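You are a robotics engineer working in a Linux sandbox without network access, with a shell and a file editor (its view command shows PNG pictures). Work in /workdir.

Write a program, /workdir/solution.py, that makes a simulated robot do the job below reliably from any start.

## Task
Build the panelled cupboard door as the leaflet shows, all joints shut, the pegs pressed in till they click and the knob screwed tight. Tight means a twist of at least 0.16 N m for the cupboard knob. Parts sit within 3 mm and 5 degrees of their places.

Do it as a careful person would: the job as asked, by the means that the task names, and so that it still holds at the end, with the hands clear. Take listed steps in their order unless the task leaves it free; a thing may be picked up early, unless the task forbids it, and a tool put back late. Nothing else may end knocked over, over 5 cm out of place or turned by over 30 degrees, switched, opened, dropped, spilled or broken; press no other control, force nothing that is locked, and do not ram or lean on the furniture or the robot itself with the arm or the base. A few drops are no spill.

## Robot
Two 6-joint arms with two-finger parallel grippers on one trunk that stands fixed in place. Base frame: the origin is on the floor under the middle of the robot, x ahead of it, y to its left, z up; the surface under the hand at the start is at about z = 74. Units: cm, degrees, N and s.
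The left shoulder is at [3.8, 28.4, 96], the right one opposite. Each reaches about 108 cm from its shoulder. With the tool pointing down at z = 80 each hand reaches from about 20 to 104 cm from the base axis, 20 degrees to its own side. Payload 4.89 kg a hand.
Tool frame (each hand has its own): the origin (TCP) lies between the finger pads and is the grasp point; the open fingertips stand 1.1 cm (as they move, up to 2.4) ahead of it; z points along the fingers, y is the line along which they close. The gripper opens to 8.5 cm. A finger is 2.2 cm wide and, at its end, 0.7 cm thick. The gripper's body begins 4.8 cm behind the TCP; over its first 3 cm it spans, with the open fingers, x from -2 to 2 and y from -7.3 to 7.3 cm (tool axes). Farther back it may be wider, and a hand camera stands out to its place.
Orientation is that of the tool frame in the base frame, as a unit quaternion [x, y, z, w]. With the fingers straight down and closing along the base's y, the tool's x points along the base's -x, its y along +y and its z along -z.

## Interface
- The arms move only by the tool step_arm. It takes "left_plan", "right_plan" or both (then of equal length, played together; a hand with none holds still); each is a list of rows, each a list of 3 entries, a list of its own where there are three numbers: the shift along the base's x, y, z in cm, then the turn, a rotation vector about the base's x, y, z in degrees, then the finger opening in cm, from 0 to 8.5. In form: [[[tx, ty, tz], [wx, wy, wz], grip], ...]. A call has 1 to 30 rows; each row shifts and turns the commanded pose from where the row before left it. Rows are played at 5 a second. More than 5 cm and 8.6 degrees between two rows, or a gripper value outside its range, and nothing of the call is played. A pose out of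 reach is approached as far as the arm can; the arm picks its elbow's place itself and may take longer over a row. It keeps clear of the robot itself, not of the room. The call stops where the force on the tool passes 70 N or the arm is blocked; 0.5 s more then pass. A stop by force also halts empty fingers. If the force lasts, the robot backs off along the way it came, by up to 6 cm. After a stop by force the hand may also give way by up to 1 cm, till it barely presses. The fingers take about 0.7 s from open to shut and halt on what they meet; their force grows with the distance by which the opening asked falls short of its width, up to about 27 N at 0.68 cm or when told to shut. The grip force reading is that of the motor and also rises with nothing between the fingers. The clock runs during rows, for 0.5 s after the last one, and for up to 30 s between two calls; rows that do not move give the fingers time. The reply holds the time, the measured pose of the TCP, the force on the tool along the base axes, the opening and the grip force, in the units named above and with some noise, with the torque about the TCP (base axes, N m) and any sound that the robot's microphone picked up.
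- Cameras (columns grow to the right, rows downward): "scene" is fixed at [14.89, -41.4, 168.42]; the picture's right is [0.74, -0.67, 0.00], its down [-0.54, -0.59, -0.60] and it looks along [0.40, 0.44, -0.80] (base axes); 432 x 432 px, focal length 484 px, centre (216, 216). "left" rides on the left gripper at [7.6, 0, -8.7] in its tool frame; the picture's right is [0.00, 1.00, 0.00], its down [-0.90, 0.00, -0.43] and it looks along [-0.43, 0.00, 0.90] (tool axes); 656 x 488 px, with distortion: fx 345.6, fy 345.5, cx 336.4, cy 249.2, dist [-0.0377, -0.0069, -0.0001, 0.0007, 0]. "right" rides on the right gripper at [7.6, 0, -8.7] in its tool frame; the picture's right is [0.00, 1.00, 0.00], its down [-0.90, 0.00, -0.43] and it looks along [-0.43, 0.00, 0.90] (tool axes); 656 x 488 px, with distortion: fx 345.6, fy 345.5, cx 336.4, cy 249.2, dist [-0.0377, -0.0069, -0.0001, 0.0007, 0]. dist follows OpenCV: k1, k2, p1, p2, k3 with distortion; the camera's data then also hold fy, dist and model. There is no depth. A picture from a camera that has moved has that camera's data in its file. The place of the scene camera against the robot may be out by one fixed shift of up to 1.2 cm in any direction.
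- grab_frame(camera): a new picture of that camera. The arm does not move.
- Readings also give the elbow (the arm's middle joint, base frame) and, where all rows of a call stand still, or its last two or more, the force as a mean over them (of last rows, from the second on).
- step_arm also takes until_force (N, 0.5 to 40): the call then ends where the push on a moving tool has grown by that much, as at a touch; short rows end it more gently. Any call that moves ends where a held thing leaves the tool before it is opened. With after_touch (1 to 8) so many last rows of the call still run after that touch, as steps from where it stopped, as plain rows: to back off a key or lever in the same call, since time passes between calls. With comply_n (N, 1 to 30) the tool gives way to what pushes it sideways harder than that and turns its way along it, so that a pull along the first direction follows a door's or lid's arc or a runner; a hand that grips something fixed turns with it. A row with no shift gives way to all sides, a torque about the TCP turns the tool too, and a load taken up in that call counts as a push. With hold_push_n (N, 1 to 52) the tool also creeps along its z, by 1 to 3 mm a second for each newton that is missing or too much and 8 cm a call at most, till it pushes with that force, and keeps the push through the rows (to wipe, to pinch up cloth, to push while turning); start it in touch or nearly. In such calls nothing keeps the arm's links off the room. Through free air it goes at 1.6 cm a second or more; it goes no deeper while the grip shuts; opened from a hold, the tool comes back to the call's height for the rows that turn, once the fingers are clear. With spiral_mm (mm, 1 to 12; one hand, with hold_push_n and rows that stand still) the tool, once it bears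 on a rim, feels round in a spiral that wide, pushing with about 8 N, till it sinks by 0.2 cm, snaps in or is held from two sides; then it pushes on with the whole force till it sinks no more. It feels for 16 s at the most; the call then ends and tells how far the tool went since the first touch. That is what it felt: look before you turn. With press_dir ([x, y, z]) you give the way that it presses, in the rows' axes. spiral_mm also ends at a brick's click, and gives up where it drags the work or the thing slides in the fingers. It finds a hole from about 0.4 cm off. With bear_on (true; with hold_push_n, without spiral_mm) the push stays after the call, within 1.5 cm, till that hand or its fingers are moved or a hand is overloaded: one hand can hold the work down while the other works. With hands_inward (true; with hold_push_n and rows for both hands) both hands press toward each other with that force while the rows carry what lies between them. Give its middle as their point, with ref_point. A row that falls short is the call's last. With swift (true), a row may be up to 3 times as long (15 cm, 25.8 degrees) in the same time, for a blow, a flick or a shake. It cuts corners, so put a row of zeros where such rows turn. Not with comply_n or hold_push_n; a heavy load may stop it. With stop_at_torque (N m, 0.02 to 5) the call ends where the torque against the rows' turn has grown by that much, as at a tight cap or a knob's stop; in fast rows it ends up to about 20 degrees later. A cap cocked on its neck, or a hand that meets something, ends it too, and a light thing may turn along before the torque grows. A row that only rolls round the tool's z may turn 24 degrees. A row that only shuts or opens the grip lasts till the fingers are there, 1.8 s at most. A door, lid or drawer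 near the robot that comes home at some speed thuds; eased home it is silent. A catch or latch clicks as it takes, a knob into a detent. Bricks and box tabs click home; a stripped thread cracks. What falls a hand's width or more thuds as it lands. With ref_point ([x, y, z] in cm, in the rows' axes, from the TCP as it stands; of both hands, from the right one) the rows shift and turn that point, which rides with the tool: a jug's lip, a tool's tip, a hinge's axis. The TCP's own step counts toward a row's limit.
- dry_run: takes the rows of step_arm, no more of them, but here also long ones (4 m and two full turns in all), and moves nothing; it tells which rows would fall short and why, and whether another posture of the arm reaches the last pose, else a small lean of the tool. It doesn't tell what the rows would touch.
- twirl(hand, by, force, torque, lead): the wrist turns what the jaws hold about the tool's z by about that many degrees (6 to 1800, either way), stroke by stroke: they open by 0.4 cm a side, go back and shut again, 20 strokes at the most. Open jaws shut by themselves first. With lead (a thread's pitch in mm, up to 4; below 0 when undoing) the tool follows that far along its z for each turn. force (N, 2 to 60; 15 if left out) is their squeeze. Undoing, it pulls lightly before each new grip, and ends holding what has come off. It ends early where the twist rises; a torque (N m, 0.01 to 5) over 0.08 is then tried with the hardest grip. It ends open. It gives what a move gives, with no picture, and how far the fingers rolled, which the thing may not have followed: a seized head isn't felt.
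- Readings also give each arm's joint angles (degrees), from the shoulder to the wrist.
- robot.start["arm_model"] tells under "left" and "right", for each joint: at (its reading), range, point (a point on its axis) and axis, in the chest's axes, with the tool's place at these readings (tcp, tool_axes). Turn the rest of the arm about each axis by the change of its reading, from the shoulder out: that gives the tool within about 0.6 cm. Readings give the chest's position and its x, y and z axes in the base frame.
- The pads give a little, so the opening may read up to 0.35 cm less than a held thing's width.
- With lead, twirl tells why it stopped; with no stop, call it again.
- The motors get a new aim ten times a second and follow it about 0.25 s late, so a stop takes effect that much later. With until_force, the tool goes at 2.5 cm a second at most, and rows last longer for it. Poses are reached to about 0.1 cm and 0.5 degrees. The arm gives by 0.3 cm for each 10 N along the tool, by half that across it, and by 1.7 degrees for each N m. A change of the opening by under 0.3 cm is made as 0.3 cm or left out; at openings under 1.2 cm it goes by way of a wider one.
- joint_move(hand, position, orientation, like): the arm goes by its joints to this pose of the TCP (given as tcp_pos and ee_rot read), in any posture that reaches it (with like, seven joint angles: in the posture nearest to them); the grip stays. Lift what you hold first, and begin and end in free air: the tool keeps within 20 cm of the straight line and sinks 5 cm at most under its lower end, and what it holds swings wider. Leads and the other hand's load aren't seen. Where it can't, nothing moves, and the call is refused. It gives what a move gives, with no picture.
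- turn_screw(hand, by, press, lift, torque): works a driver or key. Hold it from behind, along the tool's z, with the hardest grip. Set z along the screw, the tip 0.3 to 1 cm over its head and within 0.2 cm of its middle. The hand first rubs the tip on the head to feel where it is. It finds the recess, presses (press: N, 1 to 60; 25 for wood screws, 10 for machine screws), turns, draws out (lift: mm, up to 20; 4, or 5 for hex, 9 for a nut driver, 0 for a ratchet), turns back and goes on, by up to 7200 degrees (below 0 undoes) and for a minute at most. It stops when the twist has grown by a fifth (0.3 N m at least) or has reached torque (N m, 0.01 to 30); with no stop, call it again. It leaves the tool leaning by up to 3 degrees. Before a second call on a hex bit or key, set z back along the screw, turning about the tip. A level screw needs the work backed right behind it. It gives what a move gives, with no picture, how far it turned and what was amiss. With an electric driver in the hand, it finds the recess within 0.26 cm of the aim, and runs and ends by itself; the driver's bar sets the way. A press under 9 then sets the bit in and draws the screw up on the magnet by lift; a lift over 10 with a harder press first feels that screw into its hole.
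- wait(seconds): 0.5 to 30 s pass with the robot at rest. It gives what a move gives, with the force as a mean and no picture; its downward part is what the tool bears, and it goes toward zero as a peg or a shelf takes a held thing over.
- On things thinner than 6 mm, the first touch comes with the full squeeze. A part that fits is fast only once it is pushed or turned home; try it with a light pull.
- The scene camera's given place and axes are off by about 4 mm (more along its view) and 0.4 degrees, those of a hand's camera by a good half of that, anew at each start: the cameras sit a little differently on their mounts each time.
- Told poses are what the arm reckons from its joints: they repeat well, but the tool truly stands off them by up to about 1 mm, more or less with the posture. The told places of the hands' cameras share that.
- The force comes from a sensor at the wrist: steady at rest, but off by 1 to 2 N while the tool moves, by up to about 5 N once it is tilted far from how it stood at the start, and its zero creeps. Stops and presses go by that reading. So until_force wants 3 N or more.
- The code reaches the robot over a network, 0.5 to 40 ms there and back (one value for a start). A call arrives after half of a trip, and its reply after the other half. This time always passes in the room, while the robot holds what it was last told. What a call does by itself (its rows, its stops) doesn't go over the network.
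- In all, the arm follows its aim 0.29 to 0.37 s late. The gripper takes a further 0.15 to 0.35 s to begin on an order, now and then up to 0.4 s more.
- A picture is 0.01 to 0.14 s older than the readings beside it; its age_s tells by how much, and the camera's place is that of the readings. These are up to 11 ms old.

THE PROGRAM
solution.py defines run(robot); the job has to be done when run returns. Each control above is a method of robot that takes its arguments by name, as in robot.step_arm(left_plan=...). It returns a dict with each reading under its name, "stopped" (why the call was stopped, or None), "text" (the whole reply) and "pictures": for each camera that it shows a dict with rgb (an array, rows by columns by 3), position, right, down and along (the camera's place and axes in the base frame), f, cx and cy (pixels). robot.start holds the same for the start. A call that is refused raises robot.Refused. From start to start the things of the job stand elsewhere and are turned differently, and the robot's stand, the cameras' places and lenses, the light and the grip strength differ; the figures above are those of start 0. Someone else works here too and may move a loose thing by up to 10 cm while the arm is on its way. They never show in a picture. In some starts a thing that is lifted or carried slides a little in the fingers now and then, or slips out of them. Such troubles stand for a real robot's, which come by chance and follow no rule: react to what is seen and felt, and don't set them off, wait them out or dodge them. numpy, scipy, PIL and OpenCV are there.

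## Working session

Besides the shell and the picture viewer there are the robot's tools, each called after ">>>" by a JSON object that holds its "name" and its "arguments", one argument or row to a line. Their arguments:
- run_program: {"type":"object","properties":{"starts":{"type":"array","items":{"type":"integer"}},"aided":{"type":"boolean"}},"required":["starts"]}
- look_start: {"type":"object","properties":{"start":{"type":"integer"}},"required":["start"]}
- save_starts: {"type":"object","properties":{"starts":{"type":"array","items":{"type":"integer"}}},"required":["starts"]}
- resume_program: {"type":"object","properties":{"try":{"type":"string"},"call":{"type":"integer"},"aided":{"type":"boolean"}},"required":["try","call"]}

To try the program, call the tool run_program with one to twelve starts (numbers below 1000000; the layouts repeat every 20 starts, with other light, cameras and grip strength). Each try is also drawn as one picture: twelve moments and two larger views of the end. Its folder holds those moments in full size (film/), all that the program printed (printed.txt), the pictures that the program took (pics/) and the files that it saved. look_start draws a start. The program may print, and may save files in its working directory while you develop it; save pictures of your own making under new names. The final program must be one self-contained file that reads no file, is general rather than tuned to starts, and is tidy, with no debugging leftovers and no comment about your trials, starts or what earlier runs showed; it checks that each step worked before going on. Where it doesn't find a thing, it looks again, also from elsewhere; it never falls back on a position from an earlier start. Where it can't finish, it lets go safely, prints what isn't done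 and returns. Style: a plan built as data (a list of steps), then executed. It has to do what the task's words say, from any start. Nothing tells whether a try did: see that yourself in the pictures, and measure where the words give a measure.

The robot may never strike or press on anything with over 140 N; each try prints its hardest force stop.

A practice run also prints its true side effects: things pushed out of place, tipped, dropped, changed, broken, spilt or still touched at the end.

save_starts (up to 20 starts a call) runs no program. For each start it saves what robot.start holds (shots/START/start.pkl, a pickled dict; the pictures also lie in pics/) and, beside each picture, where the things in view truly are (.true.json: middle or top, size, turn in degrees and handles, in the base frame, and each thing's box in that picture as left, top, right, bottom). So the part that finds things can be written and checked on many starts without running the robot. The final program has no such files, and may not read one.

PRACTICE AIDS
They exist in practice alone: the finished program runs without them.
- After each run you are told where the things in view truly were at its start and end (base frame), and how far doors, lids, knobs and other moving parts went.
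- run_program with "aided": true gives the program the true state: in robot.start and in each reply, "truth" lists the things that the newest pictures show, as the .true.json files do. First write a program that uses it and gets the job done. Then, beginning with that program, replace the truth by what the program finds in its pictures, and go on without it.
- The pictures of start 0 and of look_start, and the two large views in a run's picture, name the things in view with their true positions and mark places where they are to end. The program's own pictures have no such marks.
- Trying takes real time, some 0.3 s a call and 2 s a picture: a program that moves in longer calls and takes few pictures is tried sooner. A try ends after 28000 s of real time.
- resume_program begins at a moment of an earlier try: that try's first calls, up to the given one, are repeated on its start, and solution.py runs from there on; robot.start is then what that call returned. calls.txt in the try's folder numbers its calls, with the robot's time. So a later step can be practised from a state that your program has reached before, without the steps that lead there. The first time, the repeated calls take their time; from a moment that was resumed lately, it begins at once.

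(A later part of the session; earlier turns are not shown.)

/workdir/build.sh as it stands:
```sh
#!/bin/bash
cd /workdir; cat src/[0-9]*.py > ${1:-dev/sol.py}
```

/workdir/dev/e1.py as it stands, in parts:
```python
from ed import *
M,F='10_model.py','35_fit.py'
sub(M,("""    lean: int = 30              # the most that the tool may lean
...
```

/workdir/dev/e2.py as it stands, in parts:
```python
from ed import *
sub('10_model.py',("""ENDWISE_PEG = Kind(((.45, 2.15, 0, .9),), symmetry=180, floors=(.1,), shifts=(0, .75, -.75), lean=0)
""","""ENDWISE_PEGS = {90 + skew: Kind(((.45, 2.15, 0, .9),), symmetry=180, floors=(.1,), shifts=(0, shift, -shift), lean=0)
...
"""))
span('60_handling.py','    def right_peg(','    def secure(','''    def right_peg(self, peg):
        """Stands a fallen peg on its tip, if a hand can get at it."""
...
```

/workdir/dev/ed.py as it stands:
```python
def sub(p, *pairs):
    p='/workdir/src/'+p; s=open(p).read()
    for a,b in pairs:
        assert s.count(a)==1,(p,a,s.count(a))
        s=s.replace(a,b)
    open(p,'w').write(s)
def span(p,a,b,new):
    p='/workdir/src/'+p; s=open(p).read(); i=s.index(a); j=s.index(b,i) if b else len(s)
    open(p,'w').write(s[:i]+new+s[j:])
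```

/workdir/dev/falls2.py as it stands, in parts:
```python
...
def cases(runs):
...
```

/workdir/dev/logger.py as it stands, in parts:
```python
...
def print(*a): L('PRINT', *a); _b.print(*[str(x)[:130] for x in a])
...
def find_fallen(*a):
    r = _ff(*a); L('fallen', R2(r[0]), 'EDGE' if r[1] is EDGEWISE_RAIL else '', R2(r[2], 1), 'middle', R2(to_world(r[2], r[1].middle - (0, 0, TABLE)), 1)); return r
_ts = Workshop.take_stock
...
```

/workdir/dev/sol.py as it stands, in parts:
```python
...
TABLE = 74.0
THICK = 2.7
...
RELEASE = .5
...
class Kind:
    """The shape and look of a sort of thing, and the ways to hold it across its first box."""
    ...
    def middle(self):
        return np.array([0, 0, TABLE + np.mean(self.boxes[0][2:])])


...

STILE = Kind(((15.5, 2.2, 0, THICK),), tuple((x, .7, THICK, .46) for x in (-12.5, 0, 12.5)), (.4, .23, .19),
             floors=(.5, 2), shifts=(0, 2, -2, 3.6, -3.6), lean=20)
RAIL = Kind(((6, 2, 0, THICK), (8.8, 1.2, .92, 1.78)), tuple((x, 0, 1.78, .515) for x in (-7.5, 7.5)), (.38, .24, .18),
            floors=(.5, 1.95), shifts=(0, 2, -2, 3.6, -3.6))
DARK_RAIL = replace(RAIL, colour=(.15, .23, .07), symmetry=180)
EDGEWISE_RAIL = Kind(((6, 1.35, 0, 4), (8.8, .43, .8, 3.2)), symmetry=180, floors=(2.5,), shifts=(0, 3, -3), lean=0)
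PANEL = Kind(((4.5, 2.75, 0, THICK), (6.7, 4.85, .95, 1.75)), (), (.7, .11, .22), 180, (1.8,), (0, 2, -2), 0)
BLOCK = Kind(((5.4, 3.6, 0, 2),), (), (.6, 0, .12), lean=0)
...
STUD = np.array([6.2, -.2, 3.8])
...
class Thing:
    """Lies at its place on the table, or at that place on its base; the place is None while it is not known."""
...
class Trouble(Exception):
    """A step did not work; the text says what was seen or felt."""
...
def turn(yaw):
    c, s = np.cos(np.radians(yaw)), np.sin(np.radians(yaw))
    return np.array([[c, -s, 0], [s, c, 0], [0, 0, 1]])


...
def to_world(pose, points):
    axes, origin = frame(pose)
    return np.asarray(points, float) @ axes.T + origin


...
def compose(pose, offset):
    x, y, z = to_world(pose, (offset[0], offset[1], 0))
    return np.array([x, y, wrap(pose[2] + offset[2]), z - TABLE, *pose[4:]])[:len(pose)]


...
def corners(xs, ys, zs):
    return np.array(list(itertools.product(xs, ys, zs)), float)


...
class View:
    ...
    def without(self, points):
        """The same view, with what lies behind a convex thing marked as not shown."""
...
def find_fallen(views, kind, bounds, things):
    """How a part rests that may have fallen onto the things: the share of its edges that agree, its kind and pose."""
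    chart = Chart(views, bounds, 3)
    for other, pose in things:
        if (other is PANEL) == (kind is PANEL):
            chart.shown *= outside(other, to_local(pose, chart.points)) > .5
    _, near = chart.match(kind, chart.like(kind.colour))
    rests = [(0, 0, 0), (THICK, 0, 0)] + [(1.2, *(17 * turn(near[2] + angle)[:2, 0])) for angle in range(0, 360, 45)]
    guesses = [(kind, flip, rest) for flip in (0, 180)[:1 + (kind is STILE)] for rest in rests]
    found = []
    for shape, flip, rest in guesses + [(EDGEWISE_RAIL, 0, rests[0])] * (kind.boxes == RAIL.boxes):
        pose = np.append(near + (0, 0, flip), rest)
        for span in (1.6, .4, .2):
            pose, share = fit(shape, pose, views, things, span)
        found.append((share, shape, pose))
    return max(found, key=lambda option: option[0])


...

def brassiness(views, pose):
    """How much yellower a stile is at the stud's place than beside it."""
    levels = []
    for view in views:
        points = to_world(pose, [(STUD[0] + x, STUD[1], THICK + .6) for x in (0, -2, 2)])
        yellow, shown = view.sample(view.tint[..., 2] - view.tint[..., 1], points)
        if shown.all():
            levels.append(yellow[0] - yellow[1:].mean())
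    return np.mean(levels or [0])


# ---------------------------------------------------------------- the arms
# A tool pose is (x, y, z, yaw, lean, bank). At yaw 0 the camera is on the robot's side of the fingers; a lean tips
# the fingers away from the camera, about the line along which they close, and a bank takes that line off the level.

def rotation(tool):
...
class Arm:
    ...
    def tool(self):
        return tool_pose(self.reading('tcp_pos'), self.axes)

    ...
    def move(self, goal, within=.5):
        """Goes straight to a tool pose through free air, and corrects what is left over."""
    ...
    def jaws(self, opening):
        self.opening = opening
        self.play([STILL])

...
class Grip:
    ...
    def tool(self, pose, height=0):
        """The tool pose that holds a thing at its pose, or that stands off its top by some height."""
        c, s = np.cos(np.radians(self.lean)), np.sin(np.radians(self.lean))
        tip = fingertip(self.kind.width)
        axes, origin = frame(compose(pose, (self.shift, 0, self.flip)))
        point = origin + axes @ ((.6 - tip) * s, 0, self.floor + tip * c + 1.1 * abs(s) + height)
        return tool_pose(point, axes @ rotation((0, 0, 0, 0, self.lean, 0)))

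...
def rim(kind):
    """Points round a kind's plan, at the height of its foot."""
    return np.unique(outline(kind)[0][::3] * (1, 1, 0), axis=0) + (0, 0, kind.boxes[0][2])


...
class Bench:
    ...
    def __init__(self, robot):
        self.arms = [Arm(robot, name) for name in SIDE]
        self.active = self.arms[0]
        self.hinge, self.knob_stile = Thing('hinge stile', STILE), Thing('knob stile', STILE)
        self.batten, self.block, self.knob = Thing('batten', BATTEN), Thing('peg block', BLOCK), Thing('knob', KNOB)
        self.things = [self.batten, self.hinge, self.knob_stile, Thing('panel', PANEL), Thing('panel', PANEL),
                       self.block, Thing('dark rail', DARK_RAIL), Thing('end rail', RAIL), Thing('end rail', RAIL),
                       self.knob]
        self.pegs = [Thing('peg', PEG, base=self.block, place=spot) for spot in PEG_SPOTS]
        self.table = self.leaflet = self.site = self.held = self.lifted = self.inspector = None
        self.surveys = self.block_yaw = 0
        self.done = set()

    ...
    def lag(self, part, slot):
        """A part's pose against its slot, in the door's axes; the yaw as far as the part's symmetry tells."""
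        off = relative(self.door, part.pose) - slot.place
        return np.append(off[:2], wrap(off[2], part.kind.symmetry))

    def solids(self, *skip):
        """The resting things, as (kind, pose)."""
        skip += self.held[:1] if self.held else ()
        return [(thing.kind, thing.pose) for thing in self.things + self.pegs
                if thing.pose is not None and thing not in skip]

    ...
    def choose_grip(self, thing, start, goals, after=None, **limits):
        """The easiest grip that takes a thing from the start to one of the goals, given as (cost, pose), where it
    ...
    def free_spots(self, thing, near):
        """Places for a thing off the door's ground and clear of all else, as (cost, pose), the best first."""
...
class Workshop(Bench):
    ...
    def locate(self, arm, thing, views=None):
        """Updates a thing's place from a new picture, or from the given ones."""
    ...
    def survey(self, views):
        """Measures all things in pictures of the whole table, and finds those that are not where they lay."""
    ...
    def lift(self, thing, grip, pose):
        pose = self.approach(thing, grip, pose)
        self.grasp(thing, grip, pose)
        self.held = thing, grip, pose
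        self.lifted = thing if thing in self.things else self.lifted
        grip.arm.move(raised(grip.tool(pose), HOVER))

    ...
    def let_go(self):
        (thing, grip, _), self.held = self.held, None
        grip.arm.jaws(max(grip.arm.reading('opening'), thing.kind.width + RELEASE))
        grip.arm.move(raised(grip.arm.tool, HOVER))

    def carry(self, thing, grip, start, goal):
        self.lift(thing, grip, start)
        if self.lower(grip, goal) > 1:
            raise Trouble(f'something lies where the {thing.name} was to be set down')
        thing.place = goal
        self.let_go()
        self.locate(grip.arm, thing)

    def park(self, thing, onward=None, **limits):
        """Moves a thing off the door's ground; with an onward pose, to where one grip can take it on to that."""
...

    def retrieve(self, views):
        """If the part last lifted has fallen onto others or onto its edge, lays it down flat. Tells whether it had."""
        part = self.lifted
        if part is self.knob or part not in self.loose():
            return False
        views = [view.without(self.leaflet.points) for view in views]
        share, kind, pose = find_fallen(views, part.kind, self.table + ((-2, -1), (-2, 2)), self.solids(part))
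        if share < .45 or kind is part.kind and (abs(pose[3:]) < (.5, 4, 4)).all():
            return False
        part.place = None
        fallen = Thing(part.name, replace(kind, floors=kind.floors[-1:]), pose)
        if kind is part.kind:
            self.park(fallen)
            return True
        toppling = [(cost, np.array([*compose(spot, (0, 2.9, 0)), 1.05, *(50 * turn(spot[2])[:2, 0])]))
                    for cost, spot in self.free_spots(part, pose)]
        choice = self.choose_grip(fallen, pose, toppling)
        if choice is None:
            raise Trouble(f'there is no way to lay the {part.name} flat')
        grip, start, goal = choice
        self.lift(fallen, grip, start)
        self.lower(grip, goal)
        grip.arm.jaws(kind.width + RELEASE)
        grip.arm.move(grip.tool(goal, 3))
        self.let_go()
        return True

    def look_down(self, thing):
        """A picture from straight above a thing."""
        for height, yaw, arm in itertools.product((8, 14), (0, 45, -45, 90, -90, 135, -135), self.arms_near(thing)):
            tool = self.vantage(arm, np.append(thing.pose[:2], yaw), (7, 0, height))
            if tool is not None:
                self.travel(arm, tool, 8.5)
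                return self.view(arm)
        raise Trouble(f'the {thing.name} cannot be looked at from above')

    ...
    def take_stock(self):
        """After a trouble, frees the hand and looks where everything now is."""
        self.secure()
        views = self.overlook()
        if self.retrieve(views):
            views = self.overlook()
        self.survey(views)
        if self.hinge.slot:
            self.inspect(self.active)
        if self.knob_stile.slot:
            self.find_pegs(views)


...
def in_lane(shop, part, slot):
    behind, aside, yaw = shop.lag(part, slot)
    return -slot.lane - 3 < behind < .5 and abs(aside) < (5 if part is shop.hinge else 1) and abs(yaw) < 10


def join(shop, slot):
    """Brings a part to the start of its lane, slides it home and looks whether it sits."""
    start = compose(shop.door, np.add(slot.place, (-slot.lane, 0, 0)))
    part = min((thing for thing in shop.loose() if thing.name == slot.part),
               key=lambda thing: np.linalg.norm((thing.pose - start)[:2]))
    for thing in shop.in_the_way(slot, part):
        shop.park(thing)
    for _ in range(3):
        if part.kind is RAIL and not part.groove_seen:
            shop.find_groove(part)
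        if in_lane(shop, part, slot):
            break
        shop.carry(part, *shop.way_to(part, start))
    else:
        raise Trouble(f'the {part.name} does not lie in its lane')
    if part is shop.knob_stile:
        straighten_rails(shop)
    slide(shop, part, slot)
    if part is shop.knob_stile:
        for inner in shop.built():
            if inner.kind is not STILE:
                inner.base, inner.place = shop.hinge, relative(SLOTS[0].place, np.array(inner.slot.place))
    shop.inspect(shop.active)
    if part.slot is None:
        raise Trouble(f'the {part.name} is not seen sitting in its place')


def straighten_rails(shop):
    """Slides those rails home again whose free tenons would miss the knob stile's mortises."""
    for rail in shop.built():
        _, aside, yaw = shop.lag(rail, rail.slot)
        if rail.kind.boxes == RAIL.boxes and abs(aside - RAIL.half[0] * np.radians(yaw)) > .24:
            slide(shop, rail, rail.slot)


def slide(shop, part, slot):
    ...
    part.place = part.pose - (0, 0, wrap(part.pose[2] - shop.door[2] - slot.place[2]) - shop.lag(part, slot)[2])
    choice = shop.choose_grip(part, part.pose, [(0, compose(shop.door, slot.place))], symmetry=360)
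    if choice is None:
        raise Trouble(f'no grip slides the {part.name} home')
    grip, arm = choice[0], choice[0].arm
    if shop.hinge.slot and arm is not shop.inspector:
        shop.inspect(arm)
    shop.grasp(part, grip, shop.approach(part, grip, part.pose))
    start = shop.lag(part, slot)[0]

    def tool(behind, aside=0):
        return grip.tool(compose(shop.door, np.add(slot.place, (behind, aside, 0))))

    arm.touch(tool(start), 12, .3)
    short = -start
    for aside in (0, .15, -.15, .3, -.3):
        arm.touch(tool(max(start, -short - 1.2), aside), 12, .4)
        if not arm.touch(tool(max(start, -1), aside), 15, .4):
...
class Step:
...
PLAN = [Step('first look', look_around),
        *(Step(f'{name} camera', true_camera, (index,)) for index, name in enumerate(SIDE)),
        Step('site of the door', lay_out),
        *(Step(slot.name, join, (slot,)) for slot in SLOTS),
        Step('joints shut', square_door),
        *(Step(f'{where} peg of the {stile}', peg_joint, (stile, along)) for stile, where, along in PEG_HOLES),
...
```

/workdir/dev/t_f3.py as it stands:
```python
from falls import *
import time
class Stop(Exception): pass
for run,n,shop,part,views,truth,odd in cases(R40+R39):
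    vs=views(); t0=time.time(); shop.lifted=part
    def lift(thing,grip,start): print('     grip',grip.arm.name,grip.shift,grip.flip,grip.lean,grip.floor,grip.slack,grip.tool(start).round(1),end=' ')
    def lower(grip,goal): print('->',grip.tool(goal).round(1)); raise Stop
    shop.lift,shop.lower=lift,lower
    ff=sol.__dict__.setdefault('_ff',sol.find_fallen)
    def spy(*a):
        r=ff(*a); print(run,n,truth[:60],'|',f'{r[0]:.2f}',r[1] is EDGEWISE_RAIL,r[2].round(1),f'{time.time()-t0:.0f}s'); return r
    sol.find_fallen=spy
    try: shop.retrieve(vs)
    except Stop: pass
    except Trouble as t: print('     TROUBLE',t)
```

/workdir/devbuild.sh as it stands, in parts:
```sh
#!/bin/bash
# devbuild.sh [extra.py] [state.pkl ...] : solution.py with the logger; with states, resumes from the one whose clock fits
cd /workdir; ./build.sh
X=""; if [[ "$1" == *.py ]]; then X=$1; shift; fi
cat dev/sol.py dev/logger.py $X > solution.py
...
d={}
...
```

View /workdir/view/a.png

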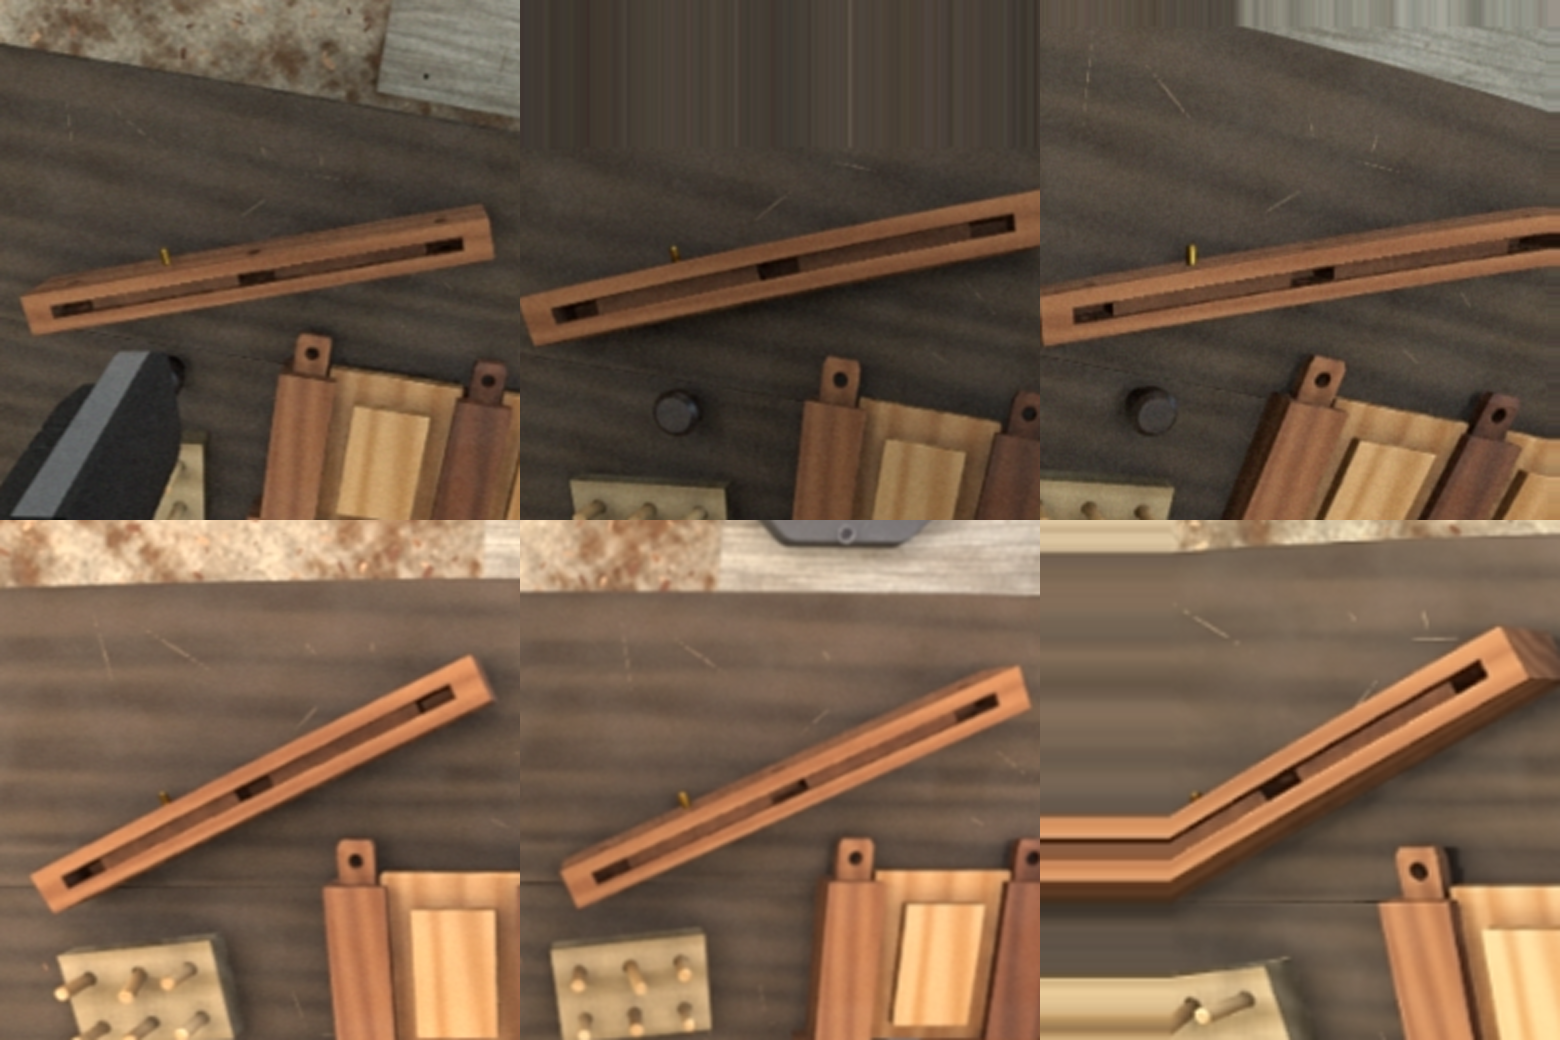

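```bash
cd /workdir/dev; python3 - <<'E'
from ed import *
sub('10_model.py',
("EDGEWISE_RAIL = Kind(((6, 1.35, 0, 4), (8.8, .43, .8, 3.2)), symmetry=180, floors=(2.5,), shifts=(0, 3, -3), lean=0)\n",""),
('''

STILE = Kind(''','''

def edgewise(kind):
    """A rail or stile that stands on a long edge, with its top toward +y."""
    half = kind.half[1]
    boxes = tuple((x, (top - bottom) / 2, half - y, half + y) for x, y, bottom, top in kind.boxes)
    return replace(kind, boxes=boxes, holes=(), floors=(2 * half - 1.5,), lean=0)


STILE = Kind('''))
sub('35_fit.py',
('''    guesses = [(kind, flip, rest) for flip in (0, 180)[:1 + (kind is STILE)] for rest in rests]
    found = []
    for shape, flip, rest in guesses + [(EDGEWISE_RAIL, 0, rests[0])] * (kind.boxes == RAIL.boxes):
        pose = np.append(near + (0, 0, flip), rest)
''','''    guesses = itertools.product([kind], {STILE: (0, 180), PANEL: (0, 90)}.get(kind, (0,)), rests)
    found = []
    for shape, angle, rest in [*guesses] + [(edgewise(kind), 0, rests[0])] * (kind is not PANEL):
        pose = np.append(near + (0, 0, angle), rest)
'''),
('''def brassiness(views, pose):
    """How much yellower a stile is at the stud's place than beside it."""
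    levels = []
    for view in views:
        points = to_world(pose, [(STUD[0] + x, STUD[1], THICK + .6) for x in (0, -2, 2)])
''','''def brassiness(views, pose, stud=STUD - (0, 0, .5)):
    """How much yellower a stile is at the stud's place than beside it."""
    levels = []
    for view in views:
        points = to_world(pose, stud + corners((0, -2, 2), (0,), (0,)))
'''),
('''    return np.mean(levels or [0])''','''    return np.mean(levels or [0])


def top_side(views, pose):
    """The pose of a part on its edge, turned so that a stud shows on its +y side."""
    sides = itertools.product((pose, compose(pose, (0, 0, 180))), ((STUD[0], 2, 2.4), (-STUD[0], 2, 2)))
    return max(sides, key=lambda side: brassiness(views, *side))[0]'''))
span('60_handling.py','        part.place = None\n        fallen','    def look_down','''        part.place = None
        if kind is part.kind:
            self.park(Thing(part.name, replace(kind, floors=kind.floors[-1:]), pose))
        else:
            self.topple(Thing(part.name, kind, top_side(views, pose)), self.free_spots(part, pose))
        return True

    def topple(self, thing, spots):
        """Leans a part that stands on its edge so far over one of the spots that it comes down on it, top up."""
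        offset = (0, thing.kind.middle[2] - TABLE + .9, 0)
        goals = [(cost, np.array([*compose(spot, offset), 1.05, *(50 * turn(spot[2])[:2, 0])])) for cost, spot in spots]
        choice = self.choose_grip(thing, thing.pose, goals)
        if choice is None:
            raise Trouble(f'there is no way to lay the {thing.name} flat')
        grip, start, goal = choice
        self.lift(thing, grip, start)
        self.lower(grip, goal)
        grip.arm.jaws(thing.kind.width + RELEASE)
        grip.arm.move(grip.tool(goal, 3))
        self.let_go()

''')
sub('60_handling.py',
('''        self.survey(views)
        if self.hinge.slot:''','''        places = [thing.place for thing in self.things]
        try:
            self.survey(views)
        except Trouble:
            for thing, place in zip(self.things, places):
                thing.place = place
            raise
        if self.hinge.slot:'''))
sub('70_steps.py',
("key=lambda thing: np.linalg.norm((thing.pose - start)[:2]))","key=lambda thing: (not in_lane(shop, thing, slot), np.linalg.norm((thing.pose - start)[:2])))"),
("    if part is shop.knob_stile:\n        straighten_rails(shop)","    if part.kind in (PANEL, STILE):\n        straighten_rails(shop)"),
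('''"""Slides those rails home again whose free tenons would miss the knob stile's mortises."""''','''"""Slides those rails home again whose free ends have swung aside, into the way of a panel or the knob stile."""'''))
E
sed -i "s/'EDGE' if r\[1\] is EDGEWISE_RAIL else ''/'EDGE' * (r[1].width == 2.7)/" logger.py; cd ..; ./build.sh; awk 'length>120' dev/sol.py; cat > dev/t_f4.py <<'E'
from falls2 import *
import time
class Stop(Exception): pass
for run,n,shop,part,views,truth,got in cases([f'041_start{s}' for s in sys.argv[2:]]):
    if sys.argv[1] not in part.name: continue
    vs=views(); t0=time.time(); shop.lifted=part
    def lift(thing,grip,start): print('     grip',grip.arm.name,grip.shift,grip.flip,grip.lean,grip.floor,grip.slack,grip.tool(start).round(1),end=' ')
    def lower(grip,goal): print('->',grip.tool(goal).round(1)); raise Stop
    shop.lift,shop.lower=lift,lower
    ff=sol.__dict__.setdefault('_ff',sol.find_fallen)
    def spy(*a):
        r=ff(*a); print(run,n,truth[:60],'| was',got[:4],'|',f'{r[0]:.2f}',r[1].width==2.7,r[2].round(1),f'{time.time()-t0:.0f}s')
        if r[1].width==2.7: print('     brass',np.round([brassiness(a[0],p,s) for p in (r[2], compose(r[2], (0, 0, 180))) for s in ((STUD[0], 2, 2.4), (-STUD[0], 2, 2))],2))
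        return r
    sol.find_fallen=spy
    try: shop.retrieve(vs)
    except Stop: pass
    except Trouble as t: print('     TROUBLE',t)
E
cd dev; (OMP_NUM_THREADS=1 timeout 550 python3 t_f4.py "knob stile" 67 71 60 62 64 65 > /tmp/a.txt 2>&1 &  OMP_NUM_THREADS=1 timeout 550 python3 t_f4.py panel 70 69 66 > /tmp/b.txt 2>&1; wait); cat /tmp/a.txt /tmp/b.txt | cut -c1-190
```

```text
041_start67 509 knob stile [62.5, -12.2, 76.2] 110.0 90 | was 0.53 | 0.92 True [ 63.1 -12.  109.6   0.   -0.2   0.4] 23s
     brass [-0.    0.53  0.    0.  ]
     grip right 0 0 0 2.9000000000000004 1.6 [ 63.1 -12.   79.3 109.6  -0.1   0.5] -> [ 69.2 -29.3  78.4 -30.    0.   50. ]
041_start67 534 knob stile [62.5, -12.2, 76.2] 110.0 90 | was 0.56 | 0.83 True [ 62.9 -12.1 109.5   0.1  -0.2   0.4] 24s
     brass [-0.    0.41 -0.01 -0.01]
     grip right 0 0 0 2.9000000000000004 1.6 [ 63.  -12.1  79.3 109.5  -0.    0.5] -> [ 69.2 -29.3  78.4 -30.    0.   50. ]
041_start67 561 knob stile [62.5, -12.2, 76.2] 110.0 90 | was 0.55 | 0.89 True [ 62.8 -12.1 109.6   0.   -0.2   0.4] 24s
     brass [-0.    0.45 -0.01  0.01]
     grip right 0 0 0 2.9000000000000004 1.6 [ 62.8 -12.1  79.3 109.6  -0.    0.5] -> [ 69.2 -29.3  78.4 -30.    0.   50. ]
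041_start67 586 knob stile [62.5, -12.2, 76.2] 110.0 90 | was 0.55 | 0.92 True [ 62.7 -12.1 109.6   0.   -0.1   0.5] 22s
     brass [-0.01  0.54  0.01  0.01]
     grip right 0 0 0 2.9000000000000004 1.6 [ 62.7 -12.1  79.3 109.6   0.    0.5] -> [ 69.2 -29.3  78.4 -30.    0.   50. ]
041_start67 612 knob stile [62.5, -12.2, 76.2] 110.0 90 | was 0.57 | 0.88 True [ 62.6 -12.2 109.6   0.1  -0.3   0.5] 25s
     brass [-0.01  0.43  0.01 -0.  ]
     grip right 0 0 0 2.9000000000000004 1.6 [ 62.7 -12.1  79.3 109.6  -0.1   0.6] -> [ 69.2 -29.3  78.4 -30.    0.   50. ]
041_start71 466 knob stile [53.5, -26.3, 76.2] 114.0 90 | was 0.58 | 0.72 True [ 53.8 -26.  114.4   0.5   0.    2.4] 18s
     brass [-0.    0.42  0.01  0.  ]
     grip right 0 180 0 2.9000000000000004 1.6 [ 54.  -26.   79.7 -65.6  -1.   -2.2] -> [ 61.3 -46.1  78.4   0.   -0.  -50. ]
041_start71 491 knob stile [53.4, -26.3, 76.2] 114.0 90 | was 0.59 | 0.73 True [ 53.7 -26.1 114.3   0.4  -0.7   2.1] 17s
     brass [-0.    0.45  0.01  0.  ]
     grip right 0 180 0 2.9000000000000004 1.6 [ 53.9 -26.   79.7 -65.7  -0.2  -2.2] -> [ 61.3 -46.1  78.4   0.   -0.  -50. ]
041_start71 516 knob stile [53.4, -26.3, 76.2] 114.0 90 | was 0.57 | 0.74 True [ 53.6 -26.2 114.1   0.3  -0.1   2. ] 19s
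     brass [ 0.    0.33  0.02 -0.  ]
     grip right 0 180 0 2.9000000000000004 1.6 [ 53.8 -26.2  79.6 -65.9  -0.7  -1.9] -> [ 61.3 -46.1  78.4   0.   -0.  -50. ]
041_start71 541 knob stile [53.4, -26.3, 76.2] 114.0 90 | was 0.55 | 0.78 True [ 53.4 -26.2 114.1   0.3  -0.4   2.4] 19s
     brass [ 0.01  0.45  0.01 -0.01]
     grip right 0 180 0 2.9000000000000004 1.6 [ 53.6 -26.2  79.6 -65.8  -0.6  -2.4] -> [ 61.3 -46.1  78.4   0.   -0.  -50. ]
041_start71 566 knob stile [53.4, -26.3, 76.2] 114.0 90 | was 0.57 | 0.79 True [ 53.3 -26.3 113.9   0.4  -0.4   1.7] 18s
     brass [-0.01  0.49 -0.   -0.02]
     grip right 0 180 0 2.9000000000000004 1.6 [ 53.4 -26.2  79.7 -66.1  -0.3  -1.7] -> [ 61.3 -46.1  78.4   0.   -0.  -50. ]
041_start60 503 knob stile [62.9, -7.8, 78.6] 119.0 10 | was 0.93 | 0.93 False [ 63.1  -8.  -61.    2.9  -8.9  -4.4] 24s
     grip right 0 0 0 2 1.6 [ 62.8  -7.4  81.  -61.1   9.9  -0.5] -> [ 66.3 -29.2  78.2  -0.    0.    0. ]
041_start62 462  | was 0.88 | 0.89 False [ 54.4 -24.5 -41.1   0.1  -2.1   1.7] 22s
041_start64 558  | was 0.79 | 0.79 False [ 58.4   0.9 -91.9   0.1   0.3   5.6] 25s
     grip left 0 0 0 2 1.6 [ 58.8   0.9  78.3 -91.9  -0.1  -5.6] -> [66.2 38.5 78.2 15.   0.   0. ]
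041_start65 485  | was 0.92 | 0.92 False [ 57.1 -38.8 -33.4   0.2  -2.8   1.5] 18s
041_start70 82 raised panel [55.7, 26.6, 76.0] 86.0 15 | was 0.87 | 0.87 False [ 55.5  26.1  -3.7   0.8 -16.5   1.7] 15s
     grip left 0 0 0 1.8 1.6 [ 55.7  27.2  78.4  -3.6  -0.6 -16.6] -> [50.8 29.  77.8 -0.   0.   0. ]
041_start70 387  | was 0.88 | 0.88 False [ 50.5  23.3 177.    0.1  -0.1  -0.1] 15s
041_start70 447 raised panel [62.9, 11.7, 78.0] 76.0 0 | was 0.83 | 0.83 False [ 62.7  11.6 165.7   2.8  -1.7   0.3] 21s
     grip left 0 0 0 1.8 1.6 [ 62.7  11.7  80.6 -14.3   0.2  -1.8] -> [62.8 29.  77.8 -0.   0.   0. ]
041_start70 475 raised panel [62.3, 9.6, 78.0] 81.0 0 | was 0.33 | 0.76 False [ 62.1   9.5 170.5   2.9  -1.9   0.2] 22s
     grip left 0 0 0 1.8 1.6 [62.1  9.7 80.7 -9.5  0.1 -1.9] -> [62.8 29.  77.8 -0.   0.   0. ]
041_start70 493 raised panel [62.3, 9.6, 78.0] 81.0 0 | was 0.84 | 0.84 False [ 62.1   9.6 170.4   2.8  -0.8   0.6] 19s
     grip left 0 0 0 1.8 1.6 [62.2  9.6 80.6 -9.6 -0.5 -0.9] -> [62.8 29.  77.8 -0.   0.   0. ]
041_start70 552 raised panel [65.9, 21.0, 77.5] 90.0 6 | was 0.44 | 0.45 False [65.8 20.7 -0.2  2.3 -0.2 -0.5] 20s
041_start70 570 raised panel [65.9, 21.0, 77.5] 90.0 6 | was 0.42 | 0.42 False [65.9 20.8 -0.7  2.4  0.5 -1.1] 18s
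041_start70 588 raised panel [65.9, 21.0, 77.5] 90.0 6 | was 0.54 | 0.54 False [65.8 20.7 -0.3  2.5 -1.4 -1.5] 17s
     grip left 0 0 0 1.8 1.6 [65.7 20.8 80.3 -0.3  1.5 -1.4] -> [65.8 42.5 77.8 -0.   0.   0. ]
041_start69 194  | was 0.96 | 0.96 False [ 64.1  -7.9 162.1  -0.    0.    0.1] 17s
041_start69 224  | was 0.94 | 0.94 False [ 64.1  -7.1 168.6   0.    0.7   0.1] 18s
041_start69 425 raised panel [62.6, -2.5, 75.7] 94.0 5 | was 0.91 | 0.91 False [62.8 -2.5  4.1  0.4  0.8 -5. ] 19s
     grip right 0 0 0 1.8 1.6 [62.4 -2.6 78.2  4.1  5.   0.4] -> [ 62.2 -20.3  77.8  -0.    0.    0. ]
041_start69 481  | was 0.89 | 0.89 False [ 62.1 -20.2   2.9  -0.   -0.1  -0.2] 18s
041_start69 513  | was 0.94 | 0.94 False [60.4 13.1 -0.1  0.  -0.2  0.1] 18s
041_start69 562  | was 0.94 | 0.94 False [77.6 30.8 26.7  0.  -0.5 -0.2] 17s
041_start69 593 raised panel [66.0, 18.4, 76.7] -80.0 19 | was 0.92 | 0.92 False [ 66.5  18.5   9.4   1.5   3.1 -19.2] 19s
     grip left 0 0 0 1.8 1.6 [65.3 18.3 79.1  9.4 19.5 -0.1] -> [66.7 33.7 77.8 -0.   0.   0. ]
041_start66 128  | was 0.94 | 0.94 False [56.3 -8.1 36.5 -0.  -0.  -0.7] 19s
041_start66 273  | was 0.93 | 0.92 False [ 56.7 -11.1   2.8  -0.    0.1  -0.3] 18s
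041_start66 332 raised panel [67.7, 21.5, 78.0] 72.0 0 | was 0.87 | 0.87 False [ 67.7  21.4 161.9   2.7  -0.3  -0.5] 20s
     grip left 0 0 0 1.8 1.6 [ 67.7  21.4  80.5 -18.1   0.5  -0.1] -> [62.2 41.5 77.8 15.   0.   0. ]
```

```bash
cd /workdir/dev; python3 - <<'E'
from ed import *
sub('50_bench.py',("self.held = self.lifted = self.inspector","self.held = self.underway = self.inspector"))
sub('60_handling.py',
("        self.lifted = thing if thing in self.things else self.lifted\n",""),
('''    def carry(self, thing, grip, start, goal):
        self.lift(thing, grip, start)
''','''    def carry(self, thing, grip, start, goal):
        if thing in self.things and thing is not self.knob:
            self.underway = thing
        self.lift(thing, grip, start)
'''),
('''        self.let_go()
        self.locate(grip.arm, thing)
''','''        self.let_go()
        self.locate(grip.arm, thing)
        self.underway = None
'''))
span('60_handling.py','    def retrieve(','        part.place = None\n        if kind','''    def retrieve(self, views):
        """If the part that was underway has fallen onto others or its edge, lays it flat. Tells whether it had."""
        part, views = self.underway, [view.without(self.leaflet.points) for view in views]
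        share, kind, pose = find_fallen(views, part.kind, self.table + ((-2, -1), (-2, 2)), self.solids(part))
        if share < .45:
            return False
        if kind is part.kind and to_world(pose, rim(kind))[:, 2].max() < TABLE + .6:
            self.underway = None
            return False
''')
sub('60_handling.py',("        if self.retrieve(views):","        if self.underway and self.retrieve(views):"))
sub('70_steps.py',("    start = shop.lag(part, slot)[0]\n","    start, shop.underway = shop.lag(part, slot)[0], None\n"))
E
sed -i 's/shop.lifted=/shop.underway=/' t_f3.py t_f4.py; cd ..; ./build.sh; awk 'length>120' dev/sol.py; sed -n '/def retrieve/,/def look_down/p;/def take_stock/,$p' src/60_handling.py
sed -i 's/ + 11))/ + 23))/' dev/exp_part.py; ./devbuild.sh dev/exp_part.py
```

```text
    def retrieve(self, views):
        """If the part that was underway has fallen onto others or its edge, lays it flat. Tells whether it had."""
        part, views = self.underway, [view.without(self.leaflet.points) for view in views]
        share, kind, pose = find_fallen(views, part.kind, self.table + ((-2, -1), (-2, 2)), self.solids(part))
        if share < .45:
            return False
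        if kind is part.kind and to_world(pose, rim(kind))[:, 2].max() < TABLE + .6:
            self.underway = None
            return False
        part.place = None
        if kind is part.kind:
            self.park(Thing(part.name, replace(kind, floors=kind.floors[-1:]), pose))
        else:
            self.topple(Thing(part.name, kind, top_side(views, pose)), self.free_spots(part, pose))
        return True

    def topple(self, thing, spots):
        """Leans a part that stands on its edge so far over one of the spots that it comes down on it, top up."""
        offset = (0, thing.kind.middle[2] - TABLE + .9, 0)
        goals = [(cost, np.array([*compose(spot, offset), 1.05, *(50 * turn(spot[2])[:2, 0])])) for cost, spot in spots]
        choice = self.choose_grip(thing, thing.pose, goals)
        if choice is None:
            raise Trouble(f'there is no way to lay the {thing.name} flat')
        grip, start, goal = choice
        self.lift(thing, grip, start)
        self.lower(grip, goal)
        grip.arm.jaws(thing.kind.width + RELEASE)
        grip.arm.move(grip.tool(goal, 3))
        self.let_go()

    def look_down(self, thing):
    def take_stock(self):
        """After a trouble, frees the hand and looks where everything now is."""
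        self.secure()
        views = self.overlook()
        if self.underway and self.retrieve(views):
            views = self.overlook()
        places = [thing.place for thing in self.things]
        try:
            self.survey(views)
        except Trouble:
            for thing, place in zip(self.things, places):
                thing.place = place
            raise
        if self.hinge.slot:
            self.inspect(self.active)
        if self.knob_stile.slot:
            self.find_pegs(views)
```

```bash
cd /workdir; for s in 67 71; do grep -n -A12 "DROP knob stile" runs/041_start$s/log.txt | cut -c1-120 | head -9; ls runs/041_start$s/state_* | sort -t_ -k3 -n | tail -2; awk '/STEP knob stile/{print prev; exit} /#[0-9]+/{prev=$0}' runs/041_start$s/log.txt | cut -c1-60; done
```

```text
727: 922.3 DROP knob stile 13 20
728- 927.1   #503 _slipping r p[62.69, 4.9, 83.22] y-89.8 l0.6 F[0.7, -0.5, 0.0] g8.48   
729- 929.0   #504 _slipping r p[62.69, 4.89, 83.23] y-89.8 l0.6 F[0.6, -0.5, 0.2] g0.0   
730- 929.0 PRINT knob stile: the knob stile has left the fingers
731- 930.5   #505 let_go r p[62.69, 4.89, 83.22] y-89.8 l0.6 F[0.8, -0.6, 0.1] g4.93   
732- 931.8   #506 let_go r p[62.66, 4.86, 89.75] y-89.8 l0.6 F[0.9, -0.2, -0.8] g4.93   
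733- 932.9   #507 rise r p[62.65, 4.86, 89.72] y-89.8 l0.6 F[0.8, 0.0, -0.7] g4.93   
734- 936.6   #508 _slipping r p[53.01, -3.0, 111.93] y9.9 l-10.2 F[0.9, 1.0, 0.0] g8.51   
735- 936.6   #509 pic right
runs/041_start67/state_465.pkl
runs/041_start67/state_494.pkl
 906.6   #494 pic left
688: 833.3 DROP knob stile 9 17
689- 837.4   #460 _slipping r p[52.59, -8.2, 83.18] y-90.3 l-0.4 F[-0.4, -0.2, 0.0] g8.53   
690- 839.2   #461 _slipping r p[52.59, -8.21, 83.18] y-90.3 l-0.4 F[-0.2, -0.1, 0.0] g0.0   
691- 839.2 PRINT knob stile: the knob stile has left the fingers
692- 840.9   #462 let_go r p[52.59, -8.21, 83.18] y-90.3 l-0.4 F[0.0, -0.1, 0.3] g4.89   
693- 842.2   #463 let_go r p[52.56, -8.23, 89.69] y-90.3 l-0.5 F[-0.1, 0.0, 0.0] g4.89   
694- 843.2   #464 rise r p[52.57, -8.23, 89.67] y-90.3 l-0.5 F[-0.2, -0.1, -0.1] g4.89   
695- 846.7   #465 _slipping r p[56.0, -7.07, 114.03] y0.2 l-9.6 F[-0.4, 0.0, -0.3] g8.53   
696- 846.7   #466 pic right
runs/041_start71/state_425.pkl
runs/041_start71/state_453.pkl
 821.9   #453 pic right
```

```bash
cd /workdir; cat > dev/exp_underway.py <<'E'

_run2 = run
def run(robot):
    step = PLAN[10]
    def first(shop, *a):
        if not _S.get('once'):
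            _S['once'] = True; shop.underway = shop.knob_stile; raise Trouble('resumed after a drop')
        step.action(shop, *a)
    PLAN[10] = Step(step.name, first, step.arguments)
    _run2(robot)
E
./devbuild.sh dev/exp_underway.py runs/041_start67/state_494.pkl runs/041_start71/state_453.pkl
```

```text
runs/041_start67 494 906.6
runs/041_start71 453 821.9
```

>>> {"name": "resume_program", "arguments": {
  "try": "041_start67",
  "call": 507
}}

```text
start 67: the program ran to its end; ended at 1600 s after 259 calls; force stops 0; side effects: none; picture: runs/042_start67/film.png
truly, at the start (base frame, cm): hinge stile middle [82.1, 4.9, 75.3], turned -91.0 degrees; knob stile middle [71.3, -42.8, 75.9], turned -176.0 degrees; end rail middle [73.9, 36.5, 75.3], turned -83.0 degrees; dark middle rail middle [65.9, 26.6, 75.3], turned 68.0 degrees; end rail middle [67.3, 9.1, 75.3], turned 51.0 degrees; raised panel middle [93.9, 40.4, 75.3], turned 175.0 degrees; raised panel middle [66.0, -27.9, 75.3], turned -15.0 degrees; joint peg middle [79.3, -16.3, 76.9], turned -84.0 degrees; joint peg middle [79.7, -19.9, 76.9], turned -84.0 degrees; joint peg middle [80.1, -23.5, 76.9], turned -84.0 degrees; joint peg middle [82.9, -15.9, 76.9], turned -84.0 degrees; joint peg middle [83.3, -19.5, 76.9], turned -84.0 degrees; joint peg middle [83.6, -23.1, 76.9], turned -84.0 degrees; cupboard knob middle [71.2, -2.4, 75.6], turned 166.0 degrees; joint peg block middle [81.5, -19.7, 75.0], turned -84.0 degrees; door leaflet middle [99.6, 3.2, 87.3], turned -89.0 degrees
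truly, at the end (base frame, cm): hinge stile middle [84.5, 4.7, 75.3], turned -90.0 degrees; knob stile middle [68.1, 4.8, 75.9], turned 90.0 degrees; end rail middle [76.3, -7.8, 75.3], turned -90.0 degrees; dark middle rail middle [76.3, 4.7, 75.3], turned 90.0 degrees; end rail middle [76.3, 17.2, 75.3], turned 90.0 degrees; raised panel middle [76.4, -1.5, 75.3], turned 90.0 degrees; raised panel middle [76.3, 11.0, 75.3], turned -90.0 degrees; joint peg middle [83.8, 17.2, 76.5], turned -75.0 degrees; joint peg middle [83.8, -7.8, 76.5], turned -76.0 degrees; joint peg middle [68.8, -7.7, 76.5], turned -75.0 degrees
knob stile: resumed after a drop
The door is built.
```

>>> {"name": "resume_program", "arguments": {
  "try": "041_start71",
  "call": 464
}}

```text
start 71: the program ran to its end; ended at 1657 s after 382 calls; force stops 0; side effects: none; picture: runs/043_start71/film.png
truly, at the start (base frame, cm): hinge stile middle [73.3, -8.2, 75.3], turned -94.0 degrees; knob stile middle [61.1, -47.3, 75.9], turned 176.0 degrees; end rail middle [52.6, 18.0, 75.3], turned 101.0 degrees; dark middle rail middle [51.9, 31.2, 75.3], turned -70.0 degrees; end rail middle [51.9, 4.4, 75.3], turned 56.0 degrees; raised panel middle [74.0, 24.6, 75.3], turned 49.0 degrees; raised panel middle [53.2, -36.2, 75.3], turned -86.0 degrees; joint peg middle [66.1, -32.5, 76.9], turned -84.0 degrees; joint peg middle [66.5, -36.1, 76.9], turned -84.0 degrees; joint peg middle [66.8, -39.7, 76.9], turned -84.0 degrees; joint peg middle [69.7, -32.1, 76.9], turned -84.0 degrees; joint peg middle [70.0, -35.7, 76.9], turned -84.0 degrees; joint peg middle [70.4, -39.3, 76.9], turned -84.0 degrees; cupboard knob middle [65.5, -10.3, 75.6], turned 18.0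 degrees; joint peg block middle [68.3, -35.9, 75.0], turned -84.0 degrees; door leaflet middle [88.9, -8.0, 87.3], turned -90.0 degrees
truly, at the end (base frame, cm): hinge stile middle [74.5, -8.2, 75.3], turned -90.0 degrees; knob stile middle [58.1, -8.3, 75.9], turned 90.0 degrees; end rail middle [66.3, -20.8, 75.3], turned -90.0 degrees; dark middle rail middle [66.3, -8.3, 75.3], turned -90.0 degrees; end rail middle [66.3, 4.2, 75.3], turned 90.0 degrees; raised panel middle [66.2, -14.4, 75.3], turned 90.0 degrees; raised panel middle [66.3, -1.9, 75.3], turned -90.0 degrees; joint peg middle [73.8, -8.2, 76.5], turned -16.0 degrees; joint peg middle [58.8, 4.2, 76.5], turned -1.0 degrees; joint peg middle [58.8, -8.3, 76.5], turned -60.0 degrees; joint peg middle [73.8, 4.3, 76.5], turned -60.0 degrees; joint peg middle [73.8, -20.7, 76.5], turned -91.0 degrees; joint peg middle [58.8, -20.8, 76.5], turned -60.0 degrees; cupboard knob middle [57.9, -14.5, 78.3], turned 72.0 degrees; joint peg block middle [68.3, -35.9, 75.0], turned -84.0 degrees
knob stile: resumed after a drop
left peg of the knob stile: the peg does not go into the hole
The door is built.
```

```bash
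cd /workdir; awk '/STEP left peg of the knob/{on=1} on' runs/043_start71/log.txt | grep -v pic | awk 'NR<22 || /fitpeg|PRINT|STEP|grasped|door /' | head -48 | cut -c1-150; ./devbuild.sh dev/exp_part.py
```

```text
1097.6 STEP left peg of the knob stile
1100.1   #145 approach r p[66.47, -36.02, 86.36] y-54.0 l-0.1 F[0.5, 1.0, 0.3] g8.53   
1100.1 measure peg block [68.25, -35.89, -84.15] -> [68.24, -35.93, -84.17] q0.83 
1101.9   #147 grasp r p[66.53, -36.12, 85.0] y-54.4 l-0.1 F[0.1, 0.4, 1.0] g2.51   
1102.9   #148 grasp r p[66.42, -36.13, 84.9] y-53.9 l-0.1 F[0.0, 0.0, 0.7] g2.51   
1105.6   #149 grasp r p[66.43, -36.14, 79.89] y-54.4 l0.4 F[-0.2, 0.4, 0.3] g2.51 {'until_force': 6}  
1107.0   #150 grasp r p[66.43, -36.14, 79.89] y-54.4 l0.4 F[0.2, 0.0, 0.8] g0.89   
1107.0 grasped peg right -0.0 0 0 3.5 1.6
1108.5   #151 lift r p[66.44, -36.12, 86.43] y-54.4 l-0.2 F[-0.2, 0.5, 0.3] g0.89   
1112.2   #152 set_peg r p[58.71, 4.41, 86.43] y30.1 l-0.1 F[-0.3, 0.7, 0.6] g0.89   
1112.2 measure knob stile [58.06, -8.1, -90.13] -> [58.05, -8.12, -90.16] q0.84 
1113.5   #154 set_peg r p[58.85, 4.32, 82.92] y30.1 l-0.1 F[0.5, 0.2, 0.5] g0.89   
1114.6   #155 set_peg r p[58.73, 4.39, 82.93] y29.5 l0.1 F[-0.2, -0.1, 0.7] g0.89   
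1117.2   #156 set_peg r p[58.77, 4.41, 80.65] y29.5 l-0.3 F[-0.1, 0.3, 1.2] g0.89 {'until_force': 6} stopped in row 11 (right hand): FORCE 
1118.3   #157 set_peg r p[58.77, 4.4, 82.9] y29.5 l-0.1 F[0.2, 0.4, 0.0] g0.89   
1119.3   #158 set_peg r p[58.51, 4.23, 82.89] y30.1 l0.4 F[0.3, 0.3, 0.2] g0.89   
1122.1   #159 set_peg r p[58.57, 4.23, 80.65] y30.1 l-0.1 F[0.1, 0.2, 0.9] g0.89 {'until_force': 6} stopped in row 11 (right hand): FORCE 
1123.1   #160 set_peg r p[58.46, 4.17, 82.93] y30.1 l-0.1 F[0.3, 0.0, 0.0] g0.89   
1124.2   #161 set_peg r p[59.12, 4.53, 82.92] y29.4 l-0.1 F[-0.6, -0.4, 0.2] g0.89   
1126.0   #162 set_peg r p[59.05, 4.51, 81.77] y29.5 l-0.0 F[-0.2, 0.4, 1.8] g0.89 {'until_force': 6} stopped in row 6 (right hand): FORCE 
1127.0   #163 set_peg r p[59.05, 4.53, 82.92] y29.5 l-0.0 F[0.3, 0.1, -0.3] g0.89   
1200.3 PRINT left peg of the knob stile: the peg does not go into the hole
1238.9 door left [0.03, 0.01, -0.29] ks[-0.21, -0.13, 0.68]
1252.5 fitpeg 3 [70.4, -39.3] belief 0.85 tilt 0.0 level 0.8 [70.4, -39.2, 26.1] None
1264.4 fitpeg 3 [66.8, -39.7] belief 0.85 tilt 0.0 level 0.8 [66.8, -39.6, 27.5] None
1276.3 fitpeg 3 [66.4, -36.1] belief 0.87 tilt 0.0 level 0.8 [66.5, -36.0, 19.5] None
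1276.3 STEP left peg of the knob stile
1286.8 grasped peg right -0.0 0 0 3.5 1.6
1307.9 STEP middle peg of the knob stile
1317.1 grasped peg right -0.0 0 0 3.5 1.6
1337.5 STEP right peg of the knob stile
1346.1 grasped peg right -0.0 0 0 3.5 1.6
1365.9 STEP knob set
1383.4 grasped knob left -0.6 0 20 0.4 1.6
1407.5 grasped knob left 0 0 0 1.5 1.6
1438.4 STEP knob tight
1625.9 STEP door square
1627.9 door left [-0.22, -0.01, 0.17] ks[-0.11, -0.0, 0.28]
1632.3   #370 square_door l p[57.66, -4.74, 84.62] y-89.6 l0.1 F[1.0, 0.7, 0.9] g6.05   
1638.1 grasped knob stile left -3.6 0 0 2 1.6
1639.0   #374 square_door l p[57.73, -4.76, 78.16] y-89.6 l0.1 F[1.4, 1.9, 2.0] g4.4 {'until_force': 12}  
1641.2   #375 square_door l p[58.15, -4.7, 78.15] y-90.0 l-0.0 F[-0.8, 0.6, 0.0] g4.4 {'until_force': 15} stopped in row 9 (left hand): FORCE 
1644.4   #376 square_door l p[58.15, -4.71, 78.16] y-90.0 l-0.0 F[-12.8, 2.8, 2.3] g4.4 {'hold_push_n': 15, 'press_dir': [np.float64(0.999999963441179
1651.9 door left [0.03, 0.01, -0.16] ks[-0.05, -0.06, 0.02]
1657.2 PRINT The door is built.
```

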